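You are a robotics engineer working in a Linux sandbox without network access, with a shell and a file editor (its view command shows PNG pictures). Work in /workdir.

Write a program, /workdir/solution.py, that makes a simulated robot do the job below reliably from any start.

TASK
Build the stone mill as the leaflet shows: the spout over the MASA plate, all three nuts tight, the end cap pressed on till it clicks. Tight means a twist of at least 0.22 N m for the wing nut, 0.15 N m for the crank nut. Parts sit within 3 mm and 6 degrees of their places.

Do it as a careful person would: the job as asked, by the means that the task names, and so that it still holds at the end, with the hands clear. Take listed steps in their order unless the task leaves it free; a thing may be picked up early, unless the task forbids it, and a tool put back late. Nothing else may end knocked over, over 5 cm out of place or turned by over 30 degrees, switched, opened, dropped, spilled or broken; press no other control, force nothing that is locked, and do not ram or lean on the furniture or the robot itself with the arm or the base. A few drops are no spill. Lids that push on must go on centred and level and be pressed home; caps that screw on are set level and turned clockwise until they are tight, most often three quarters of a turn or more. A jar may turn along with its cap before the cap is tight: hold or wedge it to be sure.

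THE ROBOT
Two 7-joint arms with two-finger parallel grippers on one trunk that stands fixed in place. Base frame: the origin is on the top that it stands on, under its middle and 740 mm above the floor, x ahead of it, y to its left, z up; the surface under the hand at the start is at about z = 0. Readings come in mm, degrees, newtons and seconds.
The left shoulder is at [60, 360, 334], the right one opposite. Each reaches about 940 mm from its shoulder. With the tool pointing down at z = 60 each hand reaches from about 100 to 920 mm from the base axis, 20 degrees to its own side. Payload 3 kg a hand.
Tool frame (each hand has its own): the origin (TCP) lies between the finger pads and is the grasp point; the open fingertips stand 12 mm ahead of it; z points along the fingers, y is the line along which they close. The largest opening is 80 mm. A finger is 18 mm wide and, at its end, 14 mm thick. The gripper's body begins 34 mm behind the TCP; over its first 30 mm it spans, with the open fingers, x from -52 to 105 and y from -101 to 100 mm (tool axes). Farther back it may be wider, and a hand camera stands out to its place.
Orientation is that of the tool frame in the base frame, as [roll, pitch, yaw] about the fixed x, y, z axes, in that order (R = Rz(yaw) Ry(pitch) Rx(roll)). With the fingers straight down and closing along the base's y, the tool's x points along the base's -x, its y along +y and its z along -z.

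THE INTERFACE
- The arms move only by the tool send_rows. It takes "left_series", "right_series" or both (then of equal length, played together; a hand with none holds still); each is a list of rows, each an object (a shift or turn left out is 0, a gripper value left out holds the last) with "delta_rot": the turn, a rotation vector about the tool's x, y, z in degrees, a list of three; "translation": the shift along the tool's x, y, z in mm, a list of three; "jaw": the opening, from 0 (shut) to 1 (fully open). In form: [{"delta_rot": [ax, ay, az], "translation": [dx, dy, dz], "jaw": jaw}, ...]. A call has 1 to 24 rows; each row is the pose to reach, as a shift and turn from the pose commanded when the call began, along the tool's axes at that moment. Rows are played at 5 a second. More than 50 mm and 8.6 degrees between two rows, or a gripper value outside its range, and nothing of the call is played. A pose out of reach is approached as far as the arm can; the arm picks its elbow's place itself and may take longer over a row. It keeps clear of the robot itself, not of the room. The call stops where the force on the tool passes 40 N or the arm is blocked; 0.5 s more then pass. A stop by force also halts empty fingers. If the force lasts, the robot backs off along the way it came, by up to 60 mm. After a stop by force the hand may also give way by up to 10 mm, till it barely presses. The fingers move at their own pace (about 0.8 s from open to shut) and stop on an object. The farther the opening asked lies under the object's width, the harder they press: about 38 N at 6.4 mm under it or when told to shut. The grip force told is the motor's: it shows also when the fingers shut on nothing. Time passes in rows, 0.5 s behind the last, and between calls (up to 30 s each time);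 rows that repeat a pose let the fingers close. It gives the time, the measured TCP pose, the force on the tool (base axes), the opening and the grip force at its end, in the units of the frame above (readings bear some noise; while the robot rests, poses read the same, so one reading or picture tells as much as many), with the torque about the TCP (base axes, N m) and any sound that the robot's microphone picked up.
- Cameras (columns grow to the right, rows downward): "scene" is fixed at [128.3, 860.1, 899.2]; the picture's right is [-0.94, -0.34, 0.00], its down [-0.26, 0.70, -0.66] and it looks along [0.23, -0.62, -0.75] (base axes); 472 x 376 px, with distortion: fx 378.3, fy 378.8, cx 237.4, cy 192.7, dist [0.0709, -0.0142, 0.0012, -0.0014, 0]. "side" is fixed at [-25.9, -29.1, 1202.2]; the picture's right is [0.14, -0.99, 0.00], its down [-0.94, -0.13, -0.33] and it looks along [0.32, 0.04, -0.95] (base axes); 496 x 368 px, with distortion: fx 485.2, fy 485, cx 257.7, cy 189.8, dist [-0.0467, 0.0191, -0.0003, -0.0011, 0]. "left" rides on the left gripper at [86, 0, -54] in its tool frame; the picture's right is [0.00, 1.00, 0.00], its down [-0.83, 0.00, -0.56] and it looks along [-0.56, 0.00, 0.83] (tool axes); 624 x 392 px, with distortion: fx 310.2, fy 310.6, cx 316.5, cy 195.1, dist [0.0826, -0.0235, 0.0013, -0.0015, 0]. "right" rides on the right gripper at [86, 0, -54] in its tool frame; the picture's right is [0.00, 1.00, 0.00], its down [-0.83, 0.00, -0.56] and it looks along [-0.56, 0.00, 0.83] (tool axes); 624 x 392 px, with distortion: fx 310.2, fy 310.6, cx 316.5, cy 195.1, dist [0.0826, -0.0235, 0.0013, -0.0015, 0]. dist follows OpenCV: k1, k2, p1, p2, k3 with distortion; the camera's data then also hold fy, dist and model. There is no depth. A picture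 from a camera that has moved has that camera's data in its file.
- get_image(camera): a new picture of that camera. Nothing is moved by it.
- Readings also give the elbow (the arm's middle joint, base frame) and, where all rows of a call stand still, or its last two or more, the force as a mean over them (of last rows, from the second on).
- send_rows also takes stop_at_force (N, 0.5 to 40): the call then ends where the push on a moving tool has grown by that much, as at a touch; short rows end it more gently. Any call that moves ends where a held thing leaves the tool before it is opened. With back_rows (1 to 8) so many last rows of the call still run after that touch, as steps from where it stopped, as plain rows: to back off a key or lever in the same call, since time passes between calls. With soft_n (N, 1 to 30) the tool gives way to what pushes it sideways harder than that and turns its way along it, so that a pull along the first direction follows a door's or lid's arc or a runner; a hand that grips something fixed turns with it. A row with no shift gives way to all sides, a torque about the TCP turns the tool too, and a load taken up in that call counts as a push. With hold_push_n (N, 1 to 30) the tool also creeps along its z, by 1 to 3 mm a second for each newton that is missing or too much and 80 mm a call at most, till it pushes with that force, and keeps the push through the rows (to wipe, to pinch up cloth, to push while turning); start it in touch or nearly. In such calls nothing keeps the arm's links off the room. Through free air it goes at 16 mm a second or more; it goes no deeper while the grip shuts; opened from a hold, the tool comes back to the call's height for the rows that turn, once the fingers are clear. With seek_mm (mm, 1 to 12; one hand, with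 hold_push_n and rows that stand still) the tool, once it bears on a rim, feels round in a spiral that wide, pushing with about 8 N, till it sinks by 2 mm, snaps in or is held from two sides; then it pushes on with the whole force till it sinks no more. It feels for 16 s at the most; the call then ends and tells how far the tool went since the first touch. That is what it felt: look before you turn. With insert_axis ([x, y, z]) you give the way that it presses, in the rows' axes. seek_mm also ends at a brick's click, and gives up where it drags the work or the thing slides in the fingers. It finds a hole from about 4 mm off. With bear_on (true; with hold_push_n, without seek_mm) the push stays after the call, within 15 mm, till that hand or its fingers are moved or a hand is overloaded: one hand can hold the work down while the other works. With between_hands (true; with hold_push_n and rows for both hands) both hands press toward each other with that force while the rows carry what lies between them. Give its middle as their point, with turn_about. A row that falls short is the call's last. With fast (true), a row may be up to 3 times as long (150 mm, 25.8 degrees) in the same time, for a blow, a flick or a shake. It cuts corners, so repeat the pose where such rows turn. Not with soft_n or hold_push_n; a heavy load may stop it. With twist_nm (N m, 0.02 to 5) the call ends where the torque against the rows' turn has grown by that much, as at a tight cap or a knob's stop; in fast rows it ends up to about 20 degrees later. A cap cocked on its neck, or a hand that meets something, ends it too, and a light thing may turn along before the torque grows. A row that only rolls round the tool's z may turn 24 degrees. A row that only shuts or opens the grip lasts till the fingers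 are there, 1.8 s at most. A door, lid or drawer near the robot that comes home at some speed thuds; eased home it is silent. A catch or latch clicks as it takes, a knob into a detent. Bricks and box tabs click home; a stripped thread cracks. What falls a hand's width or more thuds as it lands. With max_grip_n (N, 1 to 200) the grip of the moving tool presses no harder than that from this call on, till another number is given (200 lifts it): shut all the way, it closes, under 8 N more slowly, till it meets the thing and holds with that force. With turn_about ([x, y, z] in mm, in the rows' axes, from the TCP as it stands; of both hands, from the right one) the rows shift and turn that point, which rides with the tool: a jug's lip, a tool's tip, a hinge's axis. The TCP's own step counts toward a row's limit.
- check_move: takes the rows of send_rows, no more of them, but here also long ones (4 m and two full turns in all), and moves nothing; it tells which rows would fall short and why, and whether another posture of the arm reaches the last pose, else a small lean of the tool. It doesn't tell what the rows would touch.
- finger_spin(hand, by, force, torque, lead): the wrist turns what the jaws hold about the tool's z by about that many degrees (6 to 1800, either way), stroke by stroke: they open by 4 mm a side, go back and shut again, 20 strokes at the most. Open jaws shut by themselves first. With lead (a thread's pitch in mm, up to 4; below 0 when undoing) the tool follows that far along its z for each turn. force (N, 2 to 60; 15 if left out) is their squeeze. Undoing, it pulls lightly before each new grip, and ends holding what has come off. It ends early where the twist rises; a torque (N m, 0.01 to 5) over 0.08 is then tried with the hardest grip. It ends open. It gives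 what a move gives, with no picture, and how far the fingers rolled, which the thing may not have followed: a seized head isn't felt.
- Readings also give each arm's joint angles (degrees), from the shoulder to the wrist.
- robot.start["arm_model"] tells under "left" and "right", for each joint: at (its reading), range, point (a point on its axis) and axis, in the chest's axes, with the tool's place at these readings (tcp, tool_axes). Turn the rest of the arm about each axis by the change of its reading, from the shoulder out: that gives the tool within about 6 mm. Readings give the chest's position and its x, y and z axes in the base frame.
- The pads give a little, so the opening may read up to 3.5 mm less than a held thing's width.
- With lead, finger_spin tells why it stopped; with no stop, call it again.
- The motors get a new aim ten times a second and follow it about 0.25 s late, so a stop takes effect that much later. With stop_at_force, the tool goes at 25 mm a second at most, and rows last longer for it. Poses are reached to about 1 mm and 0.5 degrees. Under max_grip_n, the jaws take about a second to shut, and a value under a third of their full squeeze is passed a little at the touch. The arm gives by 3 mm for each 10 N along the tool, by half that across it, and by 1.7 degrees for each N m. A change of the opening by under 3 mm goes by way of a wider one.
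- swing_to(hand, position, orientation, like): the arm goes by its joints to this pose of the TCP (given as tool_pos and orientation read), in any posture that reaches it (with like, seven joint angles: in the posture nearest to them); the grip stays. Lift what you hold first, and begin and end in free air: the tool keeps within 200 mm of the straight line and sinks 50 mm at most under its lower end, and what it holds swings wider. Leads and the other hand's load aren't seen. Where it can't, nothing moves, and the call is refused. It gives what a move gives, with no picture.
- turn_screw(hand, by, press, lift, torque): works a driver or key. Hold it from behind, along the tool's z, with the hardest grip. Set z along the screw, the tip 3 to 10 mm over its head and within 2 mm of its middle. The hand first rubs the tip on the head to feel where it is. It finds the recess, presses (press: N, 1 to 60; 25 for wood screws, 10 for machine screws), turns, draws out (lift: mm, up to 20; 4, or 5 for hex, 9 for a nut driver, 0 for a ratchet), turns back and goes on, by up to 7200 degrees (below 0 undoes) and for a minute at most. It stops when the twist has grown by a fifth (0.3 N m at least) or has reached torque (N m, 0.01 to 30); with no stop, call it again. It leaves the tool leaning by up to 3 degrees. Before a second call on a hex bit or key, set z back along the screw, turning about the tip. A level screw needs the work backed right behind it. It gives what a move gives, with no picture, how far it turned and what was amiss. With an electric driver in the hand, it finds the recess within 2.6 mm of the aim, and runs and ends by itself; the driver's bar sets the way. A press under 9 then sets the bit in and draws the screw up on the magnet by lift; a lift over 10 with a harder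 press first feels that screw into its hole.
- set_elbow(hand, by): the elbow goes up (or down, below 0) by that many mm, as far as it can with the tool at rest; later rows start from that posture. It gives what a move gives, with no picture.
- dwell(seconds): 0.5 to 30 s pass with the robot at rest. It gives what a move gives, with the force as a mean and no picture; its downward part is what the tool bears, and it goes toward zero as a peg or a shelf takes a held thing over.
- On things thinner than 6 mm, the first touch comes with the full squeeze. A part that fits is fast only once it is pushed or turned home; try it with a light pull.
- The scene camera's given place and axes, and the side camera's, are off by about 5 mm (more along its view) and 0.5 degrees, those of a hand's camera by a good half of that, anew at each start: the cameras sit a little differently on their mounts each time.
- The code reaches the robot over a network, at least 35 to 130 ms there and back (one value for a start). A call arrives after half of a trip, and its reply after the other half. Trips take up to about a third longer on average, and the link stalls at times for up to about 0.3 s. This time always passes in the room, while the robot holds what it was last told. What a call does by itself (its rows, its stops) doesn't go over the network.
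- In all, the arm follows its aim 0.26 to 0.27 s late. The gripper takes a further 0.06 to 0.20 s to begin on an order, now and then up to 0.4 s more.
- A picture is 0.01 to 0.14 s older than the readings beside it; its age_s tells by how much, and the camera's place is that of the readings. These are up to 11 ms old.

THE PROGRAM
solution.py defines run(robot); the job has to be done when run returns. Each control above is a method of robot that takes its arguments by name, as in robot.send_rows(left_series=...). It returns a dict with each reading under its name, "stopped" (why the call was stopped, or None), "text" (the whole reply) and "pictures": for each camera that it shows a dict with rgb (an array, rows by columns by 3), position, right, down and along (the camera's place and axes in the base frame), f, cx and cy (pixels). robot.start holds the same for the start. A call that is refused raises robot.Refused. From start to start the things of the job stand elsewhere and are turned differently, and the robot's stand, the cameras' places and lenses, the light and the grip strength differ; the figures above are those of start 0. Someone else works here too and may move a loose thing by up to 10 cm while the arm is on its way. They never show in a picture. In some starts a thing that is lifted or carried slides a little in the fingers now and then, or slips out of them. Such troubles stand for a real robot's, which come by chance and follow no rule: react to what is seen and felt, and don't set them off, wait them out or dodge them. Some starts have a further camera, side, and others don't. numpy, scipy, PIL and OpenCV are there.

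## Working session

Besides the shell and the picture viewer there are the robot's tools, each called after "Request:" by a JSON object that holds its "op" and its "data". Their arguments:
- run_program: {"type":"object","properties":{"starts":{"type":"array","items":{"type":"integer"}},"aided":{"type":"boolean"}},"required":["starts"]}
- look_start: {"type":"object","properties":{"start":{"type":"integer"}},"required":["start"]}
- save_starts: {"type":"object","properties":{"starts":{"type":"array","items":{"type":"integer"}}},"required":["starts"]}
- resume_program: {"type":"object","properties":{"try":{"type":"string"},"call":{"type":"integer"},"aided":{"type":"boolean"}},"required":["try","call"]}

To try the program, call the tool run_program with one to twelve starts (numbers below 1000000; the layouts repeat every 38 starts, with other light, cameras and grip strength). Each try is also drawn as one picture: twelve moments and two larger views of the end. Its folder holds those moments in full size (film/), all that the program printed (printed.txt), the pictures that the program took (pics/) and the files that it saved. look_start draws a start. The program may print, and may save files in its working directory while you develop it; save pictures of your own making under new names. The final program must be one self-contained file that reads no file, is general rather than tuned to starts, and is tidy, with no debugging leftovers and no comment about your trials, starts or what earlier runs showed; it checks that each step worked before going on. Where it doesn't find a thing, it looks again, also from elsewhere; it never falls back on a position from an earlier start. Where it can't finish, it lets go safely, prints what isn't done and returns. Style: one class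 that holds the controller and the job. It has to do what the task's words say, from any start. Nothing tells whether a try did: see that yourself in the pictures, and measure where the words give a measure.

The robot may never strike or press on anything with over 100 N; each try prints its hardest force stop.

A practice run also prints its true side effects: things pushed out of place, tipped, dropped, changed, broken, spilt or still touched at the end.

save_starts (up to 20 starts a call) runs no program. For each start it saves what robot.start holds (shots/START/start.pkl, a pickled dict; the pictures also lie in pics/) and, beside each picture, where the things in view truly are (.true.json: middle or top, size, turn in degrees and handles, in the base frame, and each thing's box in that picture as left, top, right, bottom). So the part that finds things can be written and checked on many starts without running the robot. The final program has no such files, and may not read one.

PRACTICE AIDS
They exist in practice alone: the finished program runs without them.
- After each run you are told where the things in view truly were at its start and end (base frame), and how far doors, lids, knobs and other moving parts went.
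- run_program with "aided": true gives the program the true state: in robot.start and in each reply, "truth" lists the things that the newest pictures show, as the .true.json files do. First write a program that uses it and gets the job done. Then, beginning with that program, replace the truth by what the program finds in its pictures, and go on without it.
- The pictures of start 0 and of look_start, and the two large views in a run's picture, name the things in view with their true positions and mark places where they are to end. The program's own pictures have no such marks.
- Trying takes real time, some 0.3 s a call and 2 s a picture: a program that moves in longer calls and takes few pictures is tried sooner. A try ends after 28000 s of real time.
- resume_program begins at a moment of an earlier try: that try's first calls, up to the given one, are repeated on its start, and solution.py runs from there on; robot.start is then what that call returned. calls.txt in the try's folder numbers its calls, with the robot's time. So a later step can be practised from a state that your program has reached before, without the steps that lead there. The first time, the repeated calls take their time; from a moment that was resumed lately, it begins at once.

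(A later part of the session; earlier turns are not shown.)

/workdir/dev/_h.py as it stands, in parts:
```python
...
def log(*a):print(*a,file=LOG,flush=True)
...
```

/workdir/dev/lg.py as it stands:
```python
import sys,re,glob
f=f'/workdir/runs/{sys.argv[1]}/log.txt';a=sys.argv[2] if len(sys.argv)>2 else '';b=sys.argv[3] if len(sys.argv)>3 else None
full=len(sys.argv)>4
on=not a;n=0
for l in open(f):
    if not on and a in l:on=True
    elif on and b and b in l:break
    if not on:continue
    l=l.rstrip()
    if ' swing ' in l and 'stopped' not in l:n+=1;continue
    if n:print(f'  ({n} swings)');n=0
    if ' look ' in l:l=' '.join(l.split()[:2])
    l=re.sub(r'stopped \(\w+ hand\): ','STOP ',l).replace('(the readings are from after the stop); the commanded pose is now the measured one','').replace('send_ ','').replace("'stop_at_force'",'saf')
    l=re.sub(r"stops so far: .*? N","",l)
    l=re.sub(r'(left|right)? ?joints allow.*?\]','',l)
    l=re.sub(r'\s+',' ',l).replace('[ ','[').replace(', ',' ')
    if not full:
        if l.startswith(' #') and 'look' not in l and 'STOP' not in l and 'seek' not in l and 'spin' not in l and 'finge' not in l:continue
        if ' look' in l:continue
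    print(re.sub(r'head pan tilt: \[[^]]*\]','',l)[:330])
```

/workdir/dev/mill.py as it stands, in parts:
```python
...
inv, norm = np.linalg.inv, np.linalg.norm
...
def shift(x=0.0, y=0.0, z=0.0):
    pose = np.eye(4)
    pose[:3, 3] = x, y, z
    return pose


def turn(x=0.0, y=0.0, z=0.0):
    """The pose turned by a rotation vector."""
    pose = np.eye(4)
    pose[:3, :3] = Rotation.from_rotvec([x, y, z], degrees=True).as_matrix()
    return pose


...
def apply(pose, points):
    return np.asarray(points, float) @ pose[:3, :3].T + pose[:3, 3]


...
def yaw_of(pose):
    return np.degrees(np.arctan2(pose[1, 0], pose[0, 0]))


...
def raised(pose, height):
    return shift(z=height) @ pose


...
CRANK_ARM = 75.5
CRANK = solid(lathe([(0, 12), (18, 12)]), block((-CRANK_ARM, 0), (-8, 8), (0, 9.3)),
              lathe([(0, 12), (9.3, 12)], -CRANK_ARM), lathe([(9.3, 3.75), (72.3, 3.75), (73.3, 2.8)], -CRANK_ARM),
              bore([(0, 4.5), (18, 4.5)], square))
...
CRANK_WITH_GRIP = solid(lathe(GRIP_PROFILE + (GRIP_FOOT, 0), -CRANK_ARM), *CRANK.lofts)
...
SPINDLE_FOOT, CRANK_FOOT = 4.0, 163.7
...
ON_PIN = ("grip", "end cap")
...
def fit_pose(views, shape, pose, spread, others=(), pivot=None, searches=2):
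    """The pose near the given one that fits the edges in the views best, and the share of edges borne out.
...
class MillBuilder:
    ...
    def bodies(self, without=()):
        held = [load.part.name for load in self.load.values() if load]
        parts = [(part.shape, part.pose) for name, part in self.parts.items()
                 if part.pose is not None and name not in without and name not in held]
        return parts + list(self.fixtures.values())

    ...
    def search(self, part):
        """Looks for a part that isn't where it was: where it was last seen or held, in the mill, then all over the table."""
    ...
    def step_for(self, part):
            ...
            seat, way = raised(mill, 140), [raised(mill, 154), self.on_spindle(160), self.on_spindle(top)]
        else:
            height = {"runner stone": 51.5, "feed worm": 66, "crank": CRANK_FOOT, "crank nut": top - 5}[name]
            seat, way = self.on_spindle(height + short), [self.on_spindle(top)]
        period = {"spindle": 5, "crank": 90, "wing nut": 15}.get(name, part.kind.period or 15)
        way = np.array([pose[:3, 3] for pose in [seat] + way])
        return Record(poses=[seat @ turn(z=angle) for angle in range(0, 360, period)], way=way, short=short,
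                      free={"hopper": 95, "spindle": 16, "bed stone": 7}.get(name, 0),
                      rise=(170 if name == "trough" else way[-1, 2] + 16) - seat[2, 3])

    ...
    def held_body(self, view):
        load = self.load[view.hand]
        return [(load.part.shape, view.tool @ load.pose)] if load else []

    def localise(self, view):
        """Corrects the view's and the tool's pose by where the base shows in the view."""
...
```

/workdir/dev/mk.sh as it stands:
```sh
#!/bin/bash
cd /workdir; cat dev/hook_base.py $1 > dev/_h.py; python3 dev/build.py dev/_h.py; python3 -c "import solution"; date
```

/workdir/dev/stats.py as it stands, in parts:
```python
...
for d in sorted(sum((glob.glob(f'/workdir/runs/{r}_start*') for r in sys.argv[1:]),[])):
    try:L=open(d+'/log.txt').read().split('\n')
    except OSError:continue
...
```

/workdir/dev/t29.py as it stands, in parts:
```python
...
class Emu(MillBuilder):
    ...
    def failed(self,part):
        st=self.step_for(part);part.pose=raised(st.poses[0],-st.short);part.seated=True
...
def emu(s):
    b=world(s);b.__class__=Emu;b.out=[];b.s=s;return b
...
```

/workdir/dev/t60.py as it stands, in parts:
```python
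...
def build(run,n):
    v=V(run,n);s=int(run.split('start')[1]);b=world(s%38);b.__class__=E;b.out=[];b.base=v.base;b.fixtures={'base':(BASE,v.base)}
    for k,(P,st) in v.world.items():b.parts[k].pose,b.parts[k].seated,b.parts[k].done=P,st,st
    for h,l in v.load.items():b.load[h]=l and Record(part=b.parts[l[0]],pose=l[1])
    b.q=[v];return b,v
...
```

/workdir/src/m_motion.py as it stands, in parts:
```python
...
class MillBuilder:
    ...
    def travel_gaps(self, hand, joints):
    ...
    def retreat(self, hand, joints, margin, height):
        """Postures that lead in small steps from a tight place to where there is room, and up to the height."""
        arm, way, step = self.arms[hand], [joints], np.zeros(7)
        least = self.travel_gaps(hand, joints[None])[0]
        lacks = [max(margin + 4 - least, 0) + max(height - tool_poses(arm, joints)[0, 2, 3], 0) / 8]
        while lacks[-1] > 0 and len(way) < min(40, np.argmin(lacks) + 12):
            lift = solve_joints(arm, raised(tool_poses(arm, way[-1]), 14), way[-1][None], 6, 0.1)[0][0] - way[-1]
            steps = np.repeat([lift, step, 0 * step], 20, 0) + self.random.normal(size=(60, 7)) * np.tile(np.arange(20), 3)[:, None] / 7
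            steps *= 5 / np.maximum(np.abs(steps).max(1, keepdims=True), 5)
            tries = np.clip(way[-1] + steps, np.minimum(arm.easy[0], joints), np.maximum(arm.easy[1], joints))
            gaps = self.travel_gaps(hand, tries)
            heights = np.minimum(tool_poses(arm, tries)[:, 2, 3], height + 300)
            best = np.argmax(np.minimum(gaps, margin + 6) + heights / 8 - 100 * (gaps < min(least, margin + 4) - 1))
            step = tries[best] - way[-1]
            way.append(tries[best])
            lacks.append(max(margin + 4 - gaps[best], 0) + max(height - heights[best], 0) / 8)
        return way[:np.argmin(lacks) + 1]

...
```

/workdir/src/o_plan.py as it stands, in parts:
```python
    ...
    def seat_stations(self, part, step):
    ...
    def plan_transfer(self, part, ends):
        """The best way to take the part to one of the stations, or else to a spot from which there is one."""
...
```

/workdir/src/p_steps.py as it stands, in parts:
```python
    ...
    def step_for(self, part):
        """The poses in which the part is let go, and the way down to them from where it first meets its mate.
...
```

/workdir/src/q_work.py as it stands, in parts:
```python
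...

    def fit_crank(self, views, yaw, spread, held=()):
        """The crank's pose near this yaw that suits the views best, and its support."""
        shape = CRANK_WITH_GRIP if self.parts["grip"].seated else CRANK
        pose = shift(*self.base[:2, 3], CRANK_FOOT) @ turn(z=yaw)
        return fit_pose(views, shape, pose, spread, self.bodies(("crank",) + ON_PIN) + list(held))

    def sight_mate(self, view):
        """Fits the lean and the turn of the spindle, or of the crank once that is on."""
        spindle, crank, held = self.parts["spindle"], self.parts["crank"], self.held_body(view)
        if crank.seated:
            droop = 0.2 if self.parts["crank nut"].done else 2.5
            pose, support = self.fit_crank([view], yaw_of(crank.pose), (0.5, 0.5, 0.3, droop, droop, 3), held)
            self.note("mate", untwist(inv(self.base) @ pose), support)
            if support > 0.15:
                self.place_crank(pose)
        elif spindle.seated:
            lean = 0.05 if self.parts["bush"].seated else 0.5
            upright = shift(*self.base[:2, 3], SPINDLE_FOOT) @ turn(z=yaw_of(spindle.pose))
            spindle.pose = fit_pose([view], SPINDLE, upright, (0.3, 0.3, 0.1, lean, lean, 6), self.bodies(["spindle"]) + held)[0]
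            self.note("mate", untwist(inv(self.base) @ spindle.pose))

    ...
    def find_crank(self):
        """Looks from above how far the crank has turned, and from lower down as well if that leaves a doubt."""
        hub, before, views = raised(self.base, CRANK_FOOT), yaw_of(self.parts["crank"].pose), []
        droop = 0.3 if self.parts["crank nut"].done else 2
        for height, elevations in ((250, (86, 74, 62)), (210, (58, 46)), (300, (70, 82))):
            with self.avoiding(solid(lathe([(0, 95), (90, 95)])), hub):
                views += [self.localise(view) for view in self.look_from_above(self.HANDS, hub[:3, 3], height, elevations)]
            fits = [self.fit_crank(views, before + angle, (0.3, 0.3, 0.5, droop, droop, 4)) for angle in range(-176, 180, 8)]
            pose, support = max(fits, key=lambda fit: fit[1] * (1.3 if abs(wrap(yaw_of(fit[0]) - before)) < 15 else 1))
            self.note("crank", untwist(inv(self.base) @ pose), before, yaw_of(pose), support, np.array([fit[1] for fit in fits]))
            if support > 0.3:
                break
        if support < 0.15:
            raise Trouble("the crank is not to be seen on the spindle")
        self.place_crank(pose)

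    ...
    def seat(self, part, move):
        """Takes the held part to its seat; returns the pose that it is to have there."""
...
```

```bash
cd /workdir/dev; export OMP_NUM_THREADS=1 OPENBLAS_NUM_THREADS=1; cat > t70.py <<'EOF'
from t60 import *
import re,os
np.set_printoptions(precision=1,suppress=True,linewidth=200)
rows=[]
for d in sorted(glob.glob('/workdir/runs/03[123]_*')):
    run=d.split('/')[-1];L=open(d+'/log.txt').read()
    if 'PART end cap' not in L:continue
    L=L[L.rindex('PART end cap'):]
    m=re.search(r'seated at \[([^\]]*)\]',L)
    if not m:continue
    at=np.array(eval(m.group(1)))[:2];stalls=max(int(x) for x in re.findall(r'felt (\d+)',L))
    fs=sorted(glob.glob(d+'/v*_endcap-seat*')+glob.glob(d+'/v*_endcap-feel_in*'))
    f=fs[-1];n=int(f.split('/v')[-1][:3]);b,v=build(run,n);c=b.parts['crank'];b.localise(v);held=b.held_body(v)
    out=[]
    for sp,piv in (((0.5,0.5,0.3,0.2,0.2,3),0),((1.2,1.2,0.4,0.5,0.5,3),0),((0.4,0.4,0.4,0.6,0.6,3),1),((2,2,0.5,1,1,3),0)):
        pose=shift(*b.base[:2,3],CRANK_FOOT)@turn(z=yaw_of(c.pose))
        P,s=fit_pose([v],CRANK_WITH_GRIP,pose,sp,b.bodies(('crank',)+ON_PIN)+held,raised(shift(*b.base[:3,3]),4) if piv else None)
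        pin=apply(inv(b.base)@P,(-CRANK_ARM,0,73))[:2];out.append(np.r_[pin-at,s*10])
    rows.append(out);print(run,stalls,*out,flush=True)
R=np.array(rows);print('rms',np.sqrt((R[...,:2]**2).sum(-1).mean(0)),'mean',R.mean(0))
EOF
python3 t70.py
```

```text
031_start69 0 [-0.5 -0.1  5.2] [-0.4 -0.3  6. ] [ 0.  -0.4  6.9] [ 0.  -0.4  6.9]
031_start93 0 [-0.3 -0.   5.7] [-0.3 -0.2  6. ] [-0.3 -0.2  5.9] [-0.4 -0.7  6.2]
031_start95 0 [-0.  -0.1  5.1] [-0.1 -0.1  5.6] [ 0.2 -0.2  5.5] [-0.2 -0.2  5.6]
032_start165 0 [-0.3 -0.7  4.9] [-0.4 -0.9  5.4] [-0.5 -0.9  5.2] [-0.8 -1.1  5.9]Traceback (most recent call last):
  File "/workdir/dev/t70.py", line 13, in <module>
    f=fs[-1];n=int(f.split('/v')[-1][:3]);b,v=build(run,n);c=b.parts['crank'];b.localise(v);held=b.held_body(v)
                                              ~~~~~^^^^^^^
  File "/workdir/dev/t60.py", line 3, in build
    v=V(run,n);s=int(run.split('start')[1]);b=world(s%38);b.__class__=E;b.out=[];b.base=v.base;b.fixtures={'base':(BASE,v.base)}
  File "/workdir/dev/ov.py", line 16, in V
    def V(run,n):return loadv(glob.glob(f'/workdir/runs/{run}/v{n:03d}_*.pkl')[0])
                              ~~~~~~~~~~~~~~~~~~~~~~~~~~~~~~~~~~~~~~~~~~~~~~~~^^^
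IndexError: list index out of range
```

```bash
cd /workdir/dev; export OMP_NUM_THREADS=1 OPENBLAS_NUM_THREADS=1; sed -i "s|n=int(f.split('/v')\[-1\]\[:3\]);b,v=build|n=int(f.split('/v')[-1].split('_')[0]);b,v=build|" t70.py; python3 t70.py
```

```text
031_start69 0 [-0.5 -0.1  5.2] [-0.4 -0.3  6. ] [ 0.  -0.4  6.9] [ 0.  -0.4  6.9]
031_start93 0 [-0.3 -0.   5.7] [-0.3 -0.2  6. ] [-0.3 -0.2  5.9] [-0.4 -0.7  6.2]
031_start95 0 [-0.  -0.1  5.1] [-0.1 -0.1  5.6] [ 0.2 -0.2  5.5] [-0.2 -0.2  5.6]
032_start165 0 [-0.3 -0.7  4.9] [-0.4 -0.9  5.4] [-0.5 -0.9  5.2] [-0.8 -1.1  5.9]
032_start41 0 [-4.4  1.9  2.9] [-4.1  1.4  3.6] [-3.9  1.4  3.7] [-4.1  1.3  3.8]
032_start48 0 [-0.3 -0.   5.5] [ 0.  -0.3  5.7] [ 0.2 -0.5  5.7] [-0.2 -0.2  5.8]
032_start58 0 [ 0.2 -0.2  5.5] [ 0.3 -0.5  6.3] [ 0.4 -0.5  6.4] [ 0.7 -0.8  6.9]
032_start65 0 [-1.  -0.2  5.5] [-0.9 -0.4  6.2] [-0.8 -0.6  6.3] [-0.8 -0.5  6.2]
032_start66 0 [-0.7  0.2  5.3] [-0.8  0.2  5.3] [-0.7  0.2  5.2] [-0.8 -0.1  5.5]
032_start71 0 [-1.   0.1  4.8] [-1. -0.  5.] [-1. -0.  5.] [-1.4 -0.5  5.2]
032_start73 0 [ 0.  -0.1  6. ] [-0.1 -0.2  6. ] [-0.  -0.2  6. ] [-0.1 -0.2  6. ]
033_start38 0 [-0.  -0.3  5. ] [-0.1 -0.4  5.3] [ 0.2 -0.4  5.2] [-0.3 -0.4  5.5]
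033_start39 0 [0.  0.1 5.1] [0.1 0.  5.5] [-0.1  0.   5.4] [0.2 0.  5.7]
033_start40 14 [-2.   2.1  2.7] [-1.5  1.3  5.3] [-1.1  1.1  5.6] [-1.3  1.   5.8]
033_start43 0 [-0.8  0.5  5.9] [-0.7  0.3  6.1] [-0.7  0.2  6. ] [-0.7  0.2  6. ]
033_start44 0 [0.2 0.9 5.1] [0.5 0.8 5.1] [0.4 0.9 5.1] [0.5 0.5 5.4]
033_start45 0 [-0.1 -0.2  3. ] [-0.3  0.8  6.6] [-0.3  0.9  6.6] [-0.3  0.8  6.8]
033_start46 0 [0.1 0.4 5.3] [0.  0.3 5.7] [0.1 0.4 6. ] [0.1 0.3 6.2]
033_start49 0 [-0.   0.5  3.1] [ 0.  -0.7  6.5] [ 0.3 -0.9  6.8] [ 0.2 -0.9  6.9]
rms [1.4 1.3 1.2 1.3] mean [[-0.6  0.3  4.8]
 [-0.5  0.1  5.6]
 [-0.4  0.   5.7]
 [-0.5 -0.1  5.9]]
```

```bash
cd /workdir; grep -n -E "^  #(18[4-9]|19[0-9]) " runs/033_start39/log.txt | cut -c1-420
```

```text
258:  #184 331.4 send_ l n12 [-0.  0. -0.][ 0. -0.  0.] {'hold_push_n': 3, 'insert_axis': [-0.9279190002286648, -0.003685526424989535, 0.3727636595882242]} -> [326.6, 29.1, 104.4] [180.0, -68.0, 9.9] F[-0.5, 0.3, -2.5] M[-0.06, 0.04, 0.0] o11.7 g27.2  
260:  #185 333.6 send_ l n8 [-0.  0. -0.][ 0. -0.  0.] {'hold_push_n': 3, 'insert_axis': [-0.9279190002286648, -0.003685526424989535, 0.3727636595882242]} -> [326.4, 29.0, 99.1] [180.0, -68.0, 9.8] F[0.3, -1.4, -2.0] M[-0.01, 0.02, -0.02] o11.7 g27.1  
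262:  #186 334.9 send_ l n4 [-0.  0. -0.][ 0. -0.  0.] {'hold_push_n': 3, 'insert_axis': [-0.9279190002286648, -0.003685526424989535, 0.3727636595882242]} -> [326.6, 28.9, 98.2] [180.0, -68.1, 9.8] F[0.1, 0.8, 1.4] M[0.0, -0.02, -0.03] o11.7 g26.9  
265:  #187 335.9 send_ l n1 [0. 0. 0.][0. 0. 0.]  -> [326.5, 29.0, 97.0] [180.0, -68.1, 9.8] F[-0.4, 0.6, -0.2] M[0.0, 0.01, -0.02] o23.0 g0.1  
266:  #188 337.9 send_ l n7 [ 58.4  -0.1 -23. ][-0.1 -0.   0.3]  -> [326.2, 29.7, 159.9] [-179.9, -68.1, 9.7] F[-0.2, -0.5, -0.6] M[-0.03, 0.04, -0.01] o23.0 g0.1  
267:  #189 look left spindle-check_seat
273:  #190 340.4 send_ r n1 [0. 0. 0.][0. 0. 0.]  -> [262.0, -793.8, 468.0] [180.0, 0.2, 103.2] F[0.1, 0.3, 0.3] M[0.04, -0.03, -0.04] o63.3 g0.0  
274:  #191 341.8 swing l like[ 74.8   1.9  -0.9 148.4 -90.9  68.3 -27.6] q[ 71.7   2.2   1.4 149.7 -90.   68.3 -27.7] -> [335.2, 2.1, 206.2] [174.1, -70.8, 12.6] F[-0.5, -1.1, 2.5] M[0.07, 0.01, -0.04] o31.0 g0.0 stopped (left hand): the force on the tool passed its limit at 40 N (the readings are from after the stop); the commanded pose is now the measured one stops so far: 1, the hardest at 40 N
277:  #192 344.4 send_ l n10 [ 45.2   1.7 -15.7][-0.  0. -0.] {'stop_at_force': 20} -> [334.6, 3.4, 254.2] [173.9, -70.7, 12.7] F[0.5, 0.9, 0.6] M[-0.03, 0.03, -0.02] o31.0 g0.2  stops so far: 1, the hardest at 40 N
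279:  #193 345.6 send_ r n1 [0. 0. 0.][0. 0. 0.]  -> [262.1, -793.8, 467.9] [180.0, 0.2, 103.2] F[-0.2, 0.0, 0.0] M[0.04, -0.02, 0.01] o63.3 g0.1  stops so far: 1, the hardest at 40 N
280:  #194 347.5 swing l like[ 35.7  -8.2   1.5 141.6 -64.4  71.4 -35. ] q[ 34.9  -8.4   2.2 141.7 -64.3  71.1 -35.1] -> [495.1, 220.6, 300.2] [156.6, -55.7, 83.6] F[0.4, 0.8, 0.6] M[-0.04, 0.0, -0.02] o31.0 g0.2  stops so far: 1, the hardest at 40 N
281:  #195 350.0 swing l like[  0.2 -10.6   1.  132.2 -41.7  74.4 -35. ] q[  0.7 -10.5   0.6 132.1 -41.7  74.7 -34.9] -> [506.4, 467.3, 343.7] [160.0, -37.0, 133.2] F[-0.5, -0.7, 0.4] M[-0.02, 0.01, 0.01] o31.0 g0.0  stops so far: 1, the hardest at 40 N
282:  #196 352.6 swing l like[-65. -15.   0. 115.   0.  80. -35.] q[-65.5 -15.    0.5 115.    0.2  80.1 -34.9] -> [262.2, 792.9, 467.7] [-179.9, -0.1, -149.8] F[-1.0, 0.2, -0.6] M[0.02, -0.01, 0.0] o31.0 g0.1  stops so far: 1, the hardest at 40 N
283:  #197 355.0 swing r like[-16.5  -3.1  -4.  124.1 -12.5  77.1  -6. ] q[-19.5  -2.9  -1.1 124.  -12.3  77.4  -6.2] -> [475.1, -557.4, 305.9] [-171.1, -19.8, 168.8] F[0.6, 0.1, -0.2] M[0.01, 0.0, 0.01] o63.3 g0.1  stops so far: 1, the hardest at 40 N
284:  #198 356.8 swing r like[ 18.7   6.   -6.1 130.9 -21.5  75.1 -19.5] q[ 16.6   6.1  -3.9 130.8 -21.7  75.3 -19.5] -> [476.7, -334.2, 203.2] [-175.5, -36.8, -137.8] F[0.1, 0.4, -0.2] M[0.04, 0.02, 0.02] o63.3 g0.0  stops so far: 1, the hardest at 40 N
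285:  #199 357.9 swing r like[ 30.4   9.   -6.8 133.1 -24.6  74.4 -24. ] q[ 30.7   9.   -7.  133.1 -24.7  74.5 -23.9] -> [450.0, -271.8, 174.4] [-179.8, -42.1, -118.1] F[-0.3, -0.5, -0.3] M[0.01, 0.0, 0.02] o63.3 g0.0  stops so far: 1, the hardest at 40 N
```

```bash
cd /workdir; python3 dev/lg.py 033_start45 "PART second wing nut" "PART crank" | cut -c1-200 | head -60;  python3 dev/lg.py 033_start43 "PART hopper" "PART first" | cut -c1-200 | grep -n -B6 -A10 TROUBLE
```

```text
PART second wing nut
 plan second wing nut right False 3.56 [0.03 -0.48 20.42 20.48 -13.63 111.27]
  (6 swings)
 confirm [-1.09 -1.16 -0.0 -0.0 -0.0 -0.12] 0.15
 confirm [-0.23 0.43 -0.59 -0.0 -0.0 0.14] 0.11
CHECKPOINT trouble1 438
 TROUBLE the fingers missed the second wing nut
 plan second wing nut left False 5.42 [-0.9 -0.05 20.21 16.75 -12.69 104.69]
  (7 swings)
 confirm [1.48 2.7 0.0 -0.0 -0.0 0.17] 0.07
CHECKPOINT trouble2 448
 TROUBLE the second wing nut is not where it was
  (5 swings)
  (1 swings)
  (6 swings)
 attitude [(np.float64(0.37) 0) (np.float64(0.06) 97) (np.float64(0.13) 51)]
INSPECT second wing nut True 0.38 (array([108.6 18. ]) np.float64(169.5))
 plan second wing nut right False 5.52 [-3.76 -9.37 17.6 -23.4 4.37 157.3]
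  (8 swings)
 confirm [-0.5 1.87 0.0 0.0 0.0 1.04] 0.36
 confirm [0.03 0.03 -0.31 0.0 0.0 0.17] 0.34
 grasp [0.71 10.11 -0.47 -0.17 -0.16 0.9] 0.59 15.4
  (5 swings)
 slid [0.01 0.05 0.06 0.0 0.01 0.05] 0.5 0.59
  (1 swings)
 slid [-0.01 0.03 0.03 -0.0 0.03 0.02] 0.51 0.59
  (3 swings)
  (1 swings)
  (1 swings)
 attitude [(np.float64(0.43) 0) (np.float64(0.06) 97) (np.float64(0.23) 51)]
INSPECT second wing nut True 0.42 (array([410.1 -146. ]) np.float64(149.5))
 plan second wing nut right True 1.04 [0.0 0.0 15.5 0.0 -0.0 180.0]
  (1 swings)
 confirm [0.24 0.21 -0.0 0.0 0.0 0.12] 0.39
 confirm [-0.18 -0.03 -0.27 -0.0 0.0 -0.07] 0.24
 grasp [1.17 0.07 -0.56 0.1 -0.02 -0.08] 0.6 14.7
  (3 swings)
 slid [0.0 0.03 0.03 0.02 0.03 -0.08] 0.53 0.6
 drift [0.6 -0.91 0.43 -0.02 -0.01 0.0] 0.46
 mate [-0.0 0.0 4.0 0.0 -0.0 -170.15]
 slid [-0.01 0.02 0.02 0.02 0.04 -0.07] 0.54 0.6
 drift [0.87 -1.19 0.26 -0.03 -0.02 0.01] 0.52
 mate [-0.0 0.0 4.0 0.0 -0.0 -170.15]
 felt 0 0.81 [0.0 0.0 0.0] [0.4 -0.1 0.4]
 felt 0 -1.09 [0.0 0.0 0.0] [-4.5 -0.4 3.1]
 seated at [-0.14 -111.67 158.91 0.21 0.35 135.14]
 stroke 180 180.3 0.15 [-0.21 -111.81 158.28] [0.03 -0.02 0.02] [-0.6 -2.8 0.5] 15.0 None
 stroke 180 180.3 0.15 [-0.25 -112.04 157.65] [0.01 -0.02 0.04] [-0.8 -4.6 3.4] 14.5 None
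 stroke 180 180.7 0.15 [-0.31 -112.22 157.03] [-0.11 -0.01 -0.01] [-1.2 -3.6 3.5] 14.7 None
 stroke 180 180.3 0.15 [-0.16 -112.19 156.4] [0.01 -0.11 0.05] [3.0 0.6 1.4] 14.7 None
 stroke 180 180.6 0.15 [-0.06 -112.19 155.77] [-0.07 -0.09 0.03] [2.0 0.0 5.2] 14.7 None
 stroke 180 180.7 0.15 [0.13 -112.34 155.15] [-0.11 0.05 0.06] [3.7 -3.0 2.7] 15.2 None
 stroke 180 180.5 0.15 [0.29 -112.42 154.52] [-0.01 0.02 0.01] [3.2 -1.5 4.5] 15.0 None
 stroke 180 180.0 0.15 [0.38 -112.4 153.89] [-0.02 0.02 0.04] [1.8 0.4 4.9] 14.7 None
 stroke 180 179.8 0.15 [0.63 -112.26 153.27] [-0.04 0.02 0.0] [5.0 2.8 3.1] 14.4 None
 stroke 180 180.2 0.15 [0.81 -112.23 152.64] [0.05 -0.08 0.01] [3.6 0.6 2.3] 15.2 None
 stroke 180 180.0 0.15 [0.82 -112.09 152.02] [-0.04 0.02 0.02] [0.2 2.8 1.9] 14.8 None
 stroke 180 180.2 0.15 [0.77 -112.14 151.7] [-0.01 0.02 0.07] [-1.0 -1.1 2.7] 14.9 None
 stroke 180 10.7 0.15 [0.74 -112.25 151.7] [-0.01 0.02 0.08] [-0.5 -2.1 0.4] 14.7 stopped in row 2 (right hand): the torque grew by
 stroke 66 45.2 0.4 [0.71 -112.23 151.7] [-0.03 -0.01 -0.02] [-0.7 0.3 0.1] 14.9 stopped in row 16 (right hand): the torque grew by
44- plan bush right True 7.33 [0.0 0.0 25.5 -0.0 -0.0 -135.0]
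45-  (9 swings)
46- confirm [-1.52 -0.71 0.0 0.0 -0.0 0.21] 0.6
47- confirm [0.07 0.07 0.27 0.0 -0.0 -0.0] 0.5
48- grasp [0.32 0.02 -0.26 0.02 0.01 -0.17] 0.56 26.4
49-CHECKPOINT trouble1 316
50: TROUBLE there is no free way for the right arm
51-  (8 swings)
52- slid [-0.01 -0.05 -0.01 0.01 0.13 -0.0] 0.62 0.56
53- confirm [-0.58 -0.31 0.0 0.0 -0.0 -0.14] 0.63
54- plan bush right True 2.26 [0.0 0.0 25.5 -0.0 -0.0 -135.0]
55-  (1 swings)
56- confirm [-0.06 0.06 0.0 0.0 0.0 0.0] 0.64
57- confirm [0.22 0.06 0.38 0.0 -0.0 0.0] 0.51
58- grasp [-0.2 -0.07 0.48 -0.08 -0.02 0.13] 0.57 26.4
59-  (3 swings)
60- slid [0.02 0.02 -0.02 -0.02 0.04 -0.0] 0.56 0.57
```

```bash
cd /workdir; export OMP_NUM_THREADS=1 OPENBLAS_NUM_THREADS=1; cat > /tmp/e1.py <<'EOF'
import sys;sys.path.insert(0,'dev');from sub import *
sub('o_plan.py','''rise=(170 if name == "trough" else way[-1, 2] + 16) - seat[2, 3])''','''rise={"trough": 170, "spindle": 130}.get(name, way[-1, 2] + 16) - seat[2, 3])''')
sub('m_motion.py','''            best = np.argmax(np.minimum(gaps, margin + 6) + heights / 8 - 100 * (gaps < min(least, margin + 4) - 1))
''','''            needed = min(least, margin + 4) - 1
            ranks = np.r_[np.argsort(100 * (gaps < needed) - np.minimum(gaps, margin + 6) - heights / 8)[:8], 0]
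            passing = np.linspace(way[-1], tries[ranks], 6)[1:-1].reshape(-1, 7)
            best = ranks[np.argmax(np.minimum(self.travel_gaps(hand, passing).reshape(4, -1).min(0), needed - 1))]
''')
sub('q_work.py','''    def fit_crank(self, views, yaw, spread, held=()):
        """The crank's pose near this yaw that suits the views best, and its support."""
        shape = CRANK_WITH_GRIP if self.parts["grip"].seated else CRANK
        pose = shift(*self.base[:2, 3], CRANK_FOOT) @ turn(z=yaw)
''','''    def fit_crank(self, views, yaw, held=()):
        """The crank's pose near this yaw that suits the views best, and its support; it droops until its nut is tight."""
        shape = CRANK_WITH_GRIP if self.parts["grip"].seated else CRANK
        spread = (1.4, 1.4, 0.4, 0.7, 0.7, 3.5) if self.parts["crank nut"].done else (0.7, 0.7, 0.4, 2.2, 2.2, 3.5)
        pose = shift(*self.base[:2, 3], CRANK_FOOT) @ turn(z=yaw)
''')
sub('q_work.py','''            droop = 0.2 if self.parts["crank nut"].done else 2.5
            pose, support = self.fit_crank([view], yaw_of(crank.pose), (0.5, 0.5, 0.3, droop, droop, 3), held)
''','''            pose, support = self.fit_crank([view], yaw_of(crank.pose), held)
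''')
sub('q_work.py','''        droop = 0.3 if self.parts["crank nut"].done else 2
''','')
sub('q_work.py','''self.fit_crank(views, before + angle, (0.3, 0.3, 0.5, droop, droop, 4)) for''','''self.fit_crank(views, before + angle) for''')
EOF
python3 /tmp/e1.py; dev/mk.sh dev/h13.py; cat dev/t29.py | head -70; cat dev/t54.py | head -30
```

```text
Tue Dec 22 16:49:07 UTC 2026
# offline emulation of the whole job: planning + paths
from t13 import *
class Emu(MillBuilder):
    def note(self,*a):pass
    def go(self,hand,q,alone=True):
        o=self.other(hand)
        if alone and not self.parked(o):self.go(o,np.r_[-65,READY,np.clip(self.joints(o)[6],-120,30)],False)
        t=time.time()
        for k in range(3):
            if self.plan_path(hand,q):break
            self.out.append('NOWAY')
        self.tp=getattr(self,'tp',0)+time.time()-t
        if time.time()-t>12:
            self.out.append(f'path{time.time()-t:.0f}s');pickle.dump(({k:v for k,v in vars(self).items() if k!='robot'}|{'state':{k:v for k,v in self.state.items() if k!='pictures'}},hand,q),open(f'/tmp/paths/{self.s}_{len(self.out)}.pkl','wb'))
        self.state[hand+'_joint angles']=q
    def pick(self,part,move):
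        self.state[move.hand+'_opening']=move.grasp.opening;self.go(move.hand,move.pick_joints)
        self.state[move.hand+'_opening']=move.grasp.width;self.load[move.hand]=Record(part=part,pose=inv(move.grasp.pose))
        T=move.pose@move.grasp.pose;lean=np.degrees(np.arcsin(np.clip(T[2,0],-1,1)))
        if move.cost>6 or not move.final:self.out.append(f"{part.name.replace(' ','')[:7]}{'' if move.final else '>'}{move.hand[0]}{lean:.0f}({move.cost:.0f})")
    def put_down(self,part,move):
        self.go(move.hand,move.place_joints);self.load[move.hand]=None;part.pose=move.pose;part.relays+=1
    def persist(self,part,work):
        try:
            for _ in range(5):
                if work(part):return
            raise Trouble('loop')
        except Trouble as e:
            self.out.append(f'FAIL[{part.name} @{(apply(part.pose,part.shape.middle)-self.base[:3,3])[:2].round().tolist()} {str(e)[:18]}]');self.failed(part)
    def failed(self,part):
        st=self.step_for(part);part.pose=raised(st.poses[0],-st.short);part.seated=True
    def fit_part(self,part):
        if part.sort=='bridge' and self.hold_cost(part)>12:
            m=self.plan_rake(part);self.out.append(f'RAKE{m.cost:.0f}');self.state[m.hand+'_opening']=61;self.go(m.hand,m.pick_joints);part.pose=m.pose;return False
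        st=self.step_for(part);move=self.plan_transfer(part,self.seat_stations(part,st));self.pick(part,move);self.put_down(part,move)
        if move.final:part.pose=raised(move.pose,-st.short-8*('wing' in part.name));part.seated=True
        if move.final and part.sort=='crank nut':
            m=self.plan_pair(self.parts['crank'].pose@turn(z=-4));self.out.append(f'pair{m.cost:.0f}')
            if np.isfinite(m.cost):
                self.state[m.hand+'_opening']=37;self.go(m.hand,m.pick_joints)
                self.state[m.hand+'_joint angles']=solve_joints(self.arms[m.hand],(m.pose@m.grasp.pose)[None],m.pick_joints[None])[0][0]
                self.state[m.helper+'_opening']=36;self.go(m.helper,m.fork_joints,False);self.go(m.helper,np.array([-65,-15,0,115,0,80,-45.]),False)
        return move.final
def emu(s):
    b=world(s);b.__class__=Emu;b.out=[];b.s=s;return b
if __name__=='__main__':
    for s in map(int,sys.argv[1:]):
        b=emu(s);t0=time.time();b.make_room();b.out.append('|')
        for p in b.parts.values():b.persist(p,b.fit_part)
        print(s,b.base[:2,3].astype(int),f'{time.time()-t0:.0f}s ({b.tp:.0f})',' '.join(b.out),flush=True)
from t51 import *
from t13 import world
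class E(MillBuilder):
    def look_from_above(self,*a,**k):return [self.q.pop(0)] if self.q else []
    def note(self,*a):self.out.append(a[1:])
def groups():
    G=[]
    for s,n,t,g in cases():
        if 'wide' in g:G.append([s,t,g,[]])
        else:G[-1][3].append(g)
    return G
NAMES={n.replace(' ',''):n for n in ORDER}
def setup(s,t,g,near):
    b=world(s);b.__class__=E;b.out=[];v=loadv(g);name=NAMES[g.split('_')[-3].split('wide')[0]];b.base=v.base;b.fixtures['base']=(BASE,b.base)
    for n,(P,st) in v.world.items():b.parts[n].pose=P
    p=b.parts[name];p.pose=None;p.strayed=True
    if not near:
        n=int(g.split('/v')[-1][:3]);near=[f for f in sorted(glob.glob(f'/workdir/runs/027_start{s}/v*_{name.replace(" ","")}-come_down.pkl')) if int(f.split('/v')[-1][:3])>n][:1]
    b.q=[loadv(f) for f in near];return b,p,v
if __name__=='__main__':
    G=groups();k,m=int(sys.argv[1]),int(sys.argv[2]);ims=[]
    for s,t,g,near in G[k::m]:
        if len(sys.argv)>3 and t['tilt']<20 and not any(a in g for a in sys.argv[3:]):continue
        b,p,v=setup(s,t,g,near);t0=time.time();c=np.array(t['centre'])
        if not b.q:continue
        b.find_parts([p],[v],on_level(v,[v.centre],0)[0]);t1=time.time()
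        o=f"{s} {v.name[:22]:22} true{t['tilt']:4} "
        if p.pose is None:print(o,'NOT FOUND',flush=True);continue
        o+=f"wide: tilt{tilt_of(p.pose):4.0f} err{norm((apply(p.pose,p.shape.middle)-c)[:2]):5.1f} | "
        vs=b.inspect(p)Traceback (most recent call last):
  File "/tmp/e1.py", line 2, in <module>
    sub('o_plan.py','''rise=(170 if name == "trough" else way[-1, 2] + 16) - seat[2, 3])''','''rise={"trough": 170, "spindle": 130}.get(name, way[-1, 2] + 16) - seat[2, 3])''')
    ~~~^^^^^^^^^^^^^^^^^^^^^^^^^^^^^^^^^^^^^^^^^^^^^^^^^^^^^^^^^^^^^^^^^^^^^^^^^^^^^^^^^^^^^^^^^^^^^^^^^^^^^^^^^^^^^^^^^^^^^^^^^^^^^^^^^^^^^^^^^^^^^^^^^^^^^^^^^^^^^^^^^^^^^^^^^
  File "/workdir/dev/sub.py", line 3, in sub
    s=open(f).read();assert s.count(a)>=1,(f,a);open(f,'w').write(s.replace(a,b) if n==0 else s.replace(a,b,n))
                            ^^^^^^^^^^^^^
AssertionError: ('/workdir/src/o_plan.py', 'rise=(170 if name == "trough" else way[-1, 2] + 16) - seat[2, 3])')
```

```bash
cd /workdir; grep -n 'rise=' src/o_plan.py | cat -A | cut -c1-200; cat dev/sub.py; diff -r src dev/src_bak_033 && echo same
```

```text
def sub(f,a,b,n=1):
    f='/workdir/src/'+f if '/' not in f else f
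    s=open(f).read();assert s.count(a)>=1,(f,a);open(f,'w').write(s.replace(a,b) if n==0 else s.replace(a,b,n))
def cut(f,a,b,new=''):
    f='/workdir/src/'+f if '/' not in f else f
    s=open(f).read();i=s.index(a);j=s.index(b,i+1);open(f,'w').write(s[:i]+new+s[j:])
same
```

```bash
cd /workdir; grep -n 'def step_for' -A45 src/*.py | cut -c1-170 | tail -12; wc -l src/*
```

```text
src/p_steps.py-31-        elif name == "bridge":
src/p_steps.py-32-            seat, way = raised(mill, 140) @ turn(z=90), [raised(mill, 168), self.on_spindle(184), self.on_spindle(top)]
src/p_steps.py-33-        elif name == "bush":
src/p_steps.py-34-            seat, way = raised(mill, 140), [raised(mill, 154), self.on_spindle(160), self.on_spindle(top)]
src/p_steps.py-35-        else:
src/p_steps.py-36-            height = {"runner stone": 51.5, "feed worm": 66, "crank": CRANK_FOOT, "crank nut": top - 5}[name]
src/p_steps.py-37-            seat, way = self.on_spindle(height + short), [self.on_spindle(top)]
src/p_steps.py-38-        period = {"spindle": 5, "crank": 90, "wing nut": 15}.get(name, part.kind.period or 15)
src/p_steps.py-39-        way = np.array([pose[:3, 3] for pose in [seat] + way])
src/p_steps.py-40-        return Record(poses=[seat @ turn(z=angle) for angle in range(0, 360, period)], way=way, short=short,
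src/p_steps.py-41-                      free={"hopper": 95, "spindle": 16, "bed stone": 7}.get(name, 0),
src/p_steps.py-42-                      rise=(170 if name == "trough" else way[-1, 2] + 16) - seat[2, 3])
   146 src/a_geom.py
    61 src/b_parts.py
   160 src/c_arm.py
   285 src/d_vision.py
   198 src/e_find.py
   143 src/f_kinds.py
   355 src/m_motion.py
   289 src/n_see.py
   213 src/o_plan.py
    42 src/p_steps.py
   529 src/q_work.py
  2421 total
```

```bash
cd /workdir; export OMP_NUM_THREADS=1 OPENBLAS_NUM_THREADS=1; sed -i "s/sub('o_plan.py'/sub('p_steps.py'/; s/tries\[ranks\], 6)\[1:-1\]/tries[ranks], 5)[1:]/" /tmp/e1.py; python3 /tmp/e1.py; dev/mk.sh dev/h13.py; cd dev; cat > t71.py <<'EOF'
from t29 import *
for s in map(int,sys.argv[1:]):
    b=emu(s)
    for n in ('trough','bed stone'):b.failed(b.parts[n])
    p=b.parts['spindle'];o=[]
    for rise in (64,126):
        st=b.step_for(p);st.rise=rise;ends=b.seat_stations(p,st)
        try:m=b.plan_transfer(p,ends);o.append(f'{ends.costs.min():.1f} {m.cost:.1f} {m.hand[0]} {m.final}')
        except Trouble as e:o.append(str(e))
    print(s,b.base[:2,3].astype(int),' | '.join(o),flush=True)
EOF
(python3 t71.py $(seq 0 2 37) > /tmp/a.txt &  python3 t71.py $(seq 1 2 37) > /tmp/b.txt; wait); sort -n /tmp/a.txt /tmp/b.txt
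```

```text
0 [385  80] 1.4 10.2 r False | 1.4 10.5 l False
1 [335  30] 0.9 10.9 r False | 0.9 10.8 r False
2 [335  30] 0.9 9.9 r False | 0.9 10.4 r False
3 [385 380] 0.9 12.6 r False | 0.9 12.5 r False
4 [385  80] 1.4 4.6 l True | 1.4 4.6 l True
5 [335  30] 0.9 11.7 r False | 0.9 11.7 r False
6 [335  30] 1.2 10.6 r False | 1.2 10.6 r False
7 [385  80] 0.9 7.5 r True | 0.9 7.5 r True
8 [385 380] 1.3 11.8 r False | 1.3 11.9 r False
9 [335 -70] 0.9 6.5 l True | 0.9 6.5 l True
10 [ 385 -120] 0.9 9.9 l False | 0.9 9.9 l False
11 [385  80] 0.9 8.9 l False | 0.9 9.0 l False
12 [385 -20] 0.9 6.6 l True | 0.9 6.6 l True
13 [385 480] 1.3 13.0 l False | 1.3 13.0 l False
14 [385 -20] 0.9 5.2 l True | 0.9 5.1 l True
15 [385  80] 1.4 4.7 l True | 1.4 4.7 l True
16 [385  30] 0.9 5.9 l True | 0.9 5.9 l True
17 [385  80] 0.9 11.1 r False | 0.9 11.0 r False
18 [385 -20] 1.3 9.4 r False | 1.2 9.5 r False
19 [385 380] 1.4 10.7 l False | 1.4 10.7 l False
20 [385 130] 0.9 3.3 l True | 0.9 3.3 l True
21 [385 -20] 1.3 6.9 l True | 1.2 6.9 l True
22 [335 -20] 1.2 8.5 l False | 1.1 8.5 l False
23 [385 180] 1.4 11.2 l False | 1.4 11.2 l False
24 [385 -20] 1.3 9.1 r False | 1.2 9.0 r False
25 [335  30] 0.9 10.3 l False | 0.9 10.3 l False
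26 [385 380] 0.9 15.9 l False | 0.9 16.1 l False
27 [385 380] 1.4 13.8 l False | 1.4 13.7 l False
28 [385 180] 1.3 8.8 r False | 1.3 9.1 r False
29 [385 -20] 0.9 3.6 l True | 0.9 3.6 l True
30 [385  80] 0.8 2.5 l True | 0.8 2.5 l True
31 [385 380] 0.9 12.6 r False | 0.9 12.6 r False
32 [385  80] 0.9 7.4 l False | 0.9 7.5 l False
33 [385  80] 1.4 11.0 l False | 1.4 11.3 l False
34 [385  80] 0.9 5.6 l True | 0.9 5.9 l True
35 [335 -70] 0.9 8.5 l False | 0.9 8.5 l False
36 [385 380] 0.9 12.4 l False | 0.9 12.4 l False
37 [ 385 -120] 0.9 10.9 r False | 0.9 11.0 r False
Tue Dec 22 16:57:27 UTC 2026
```

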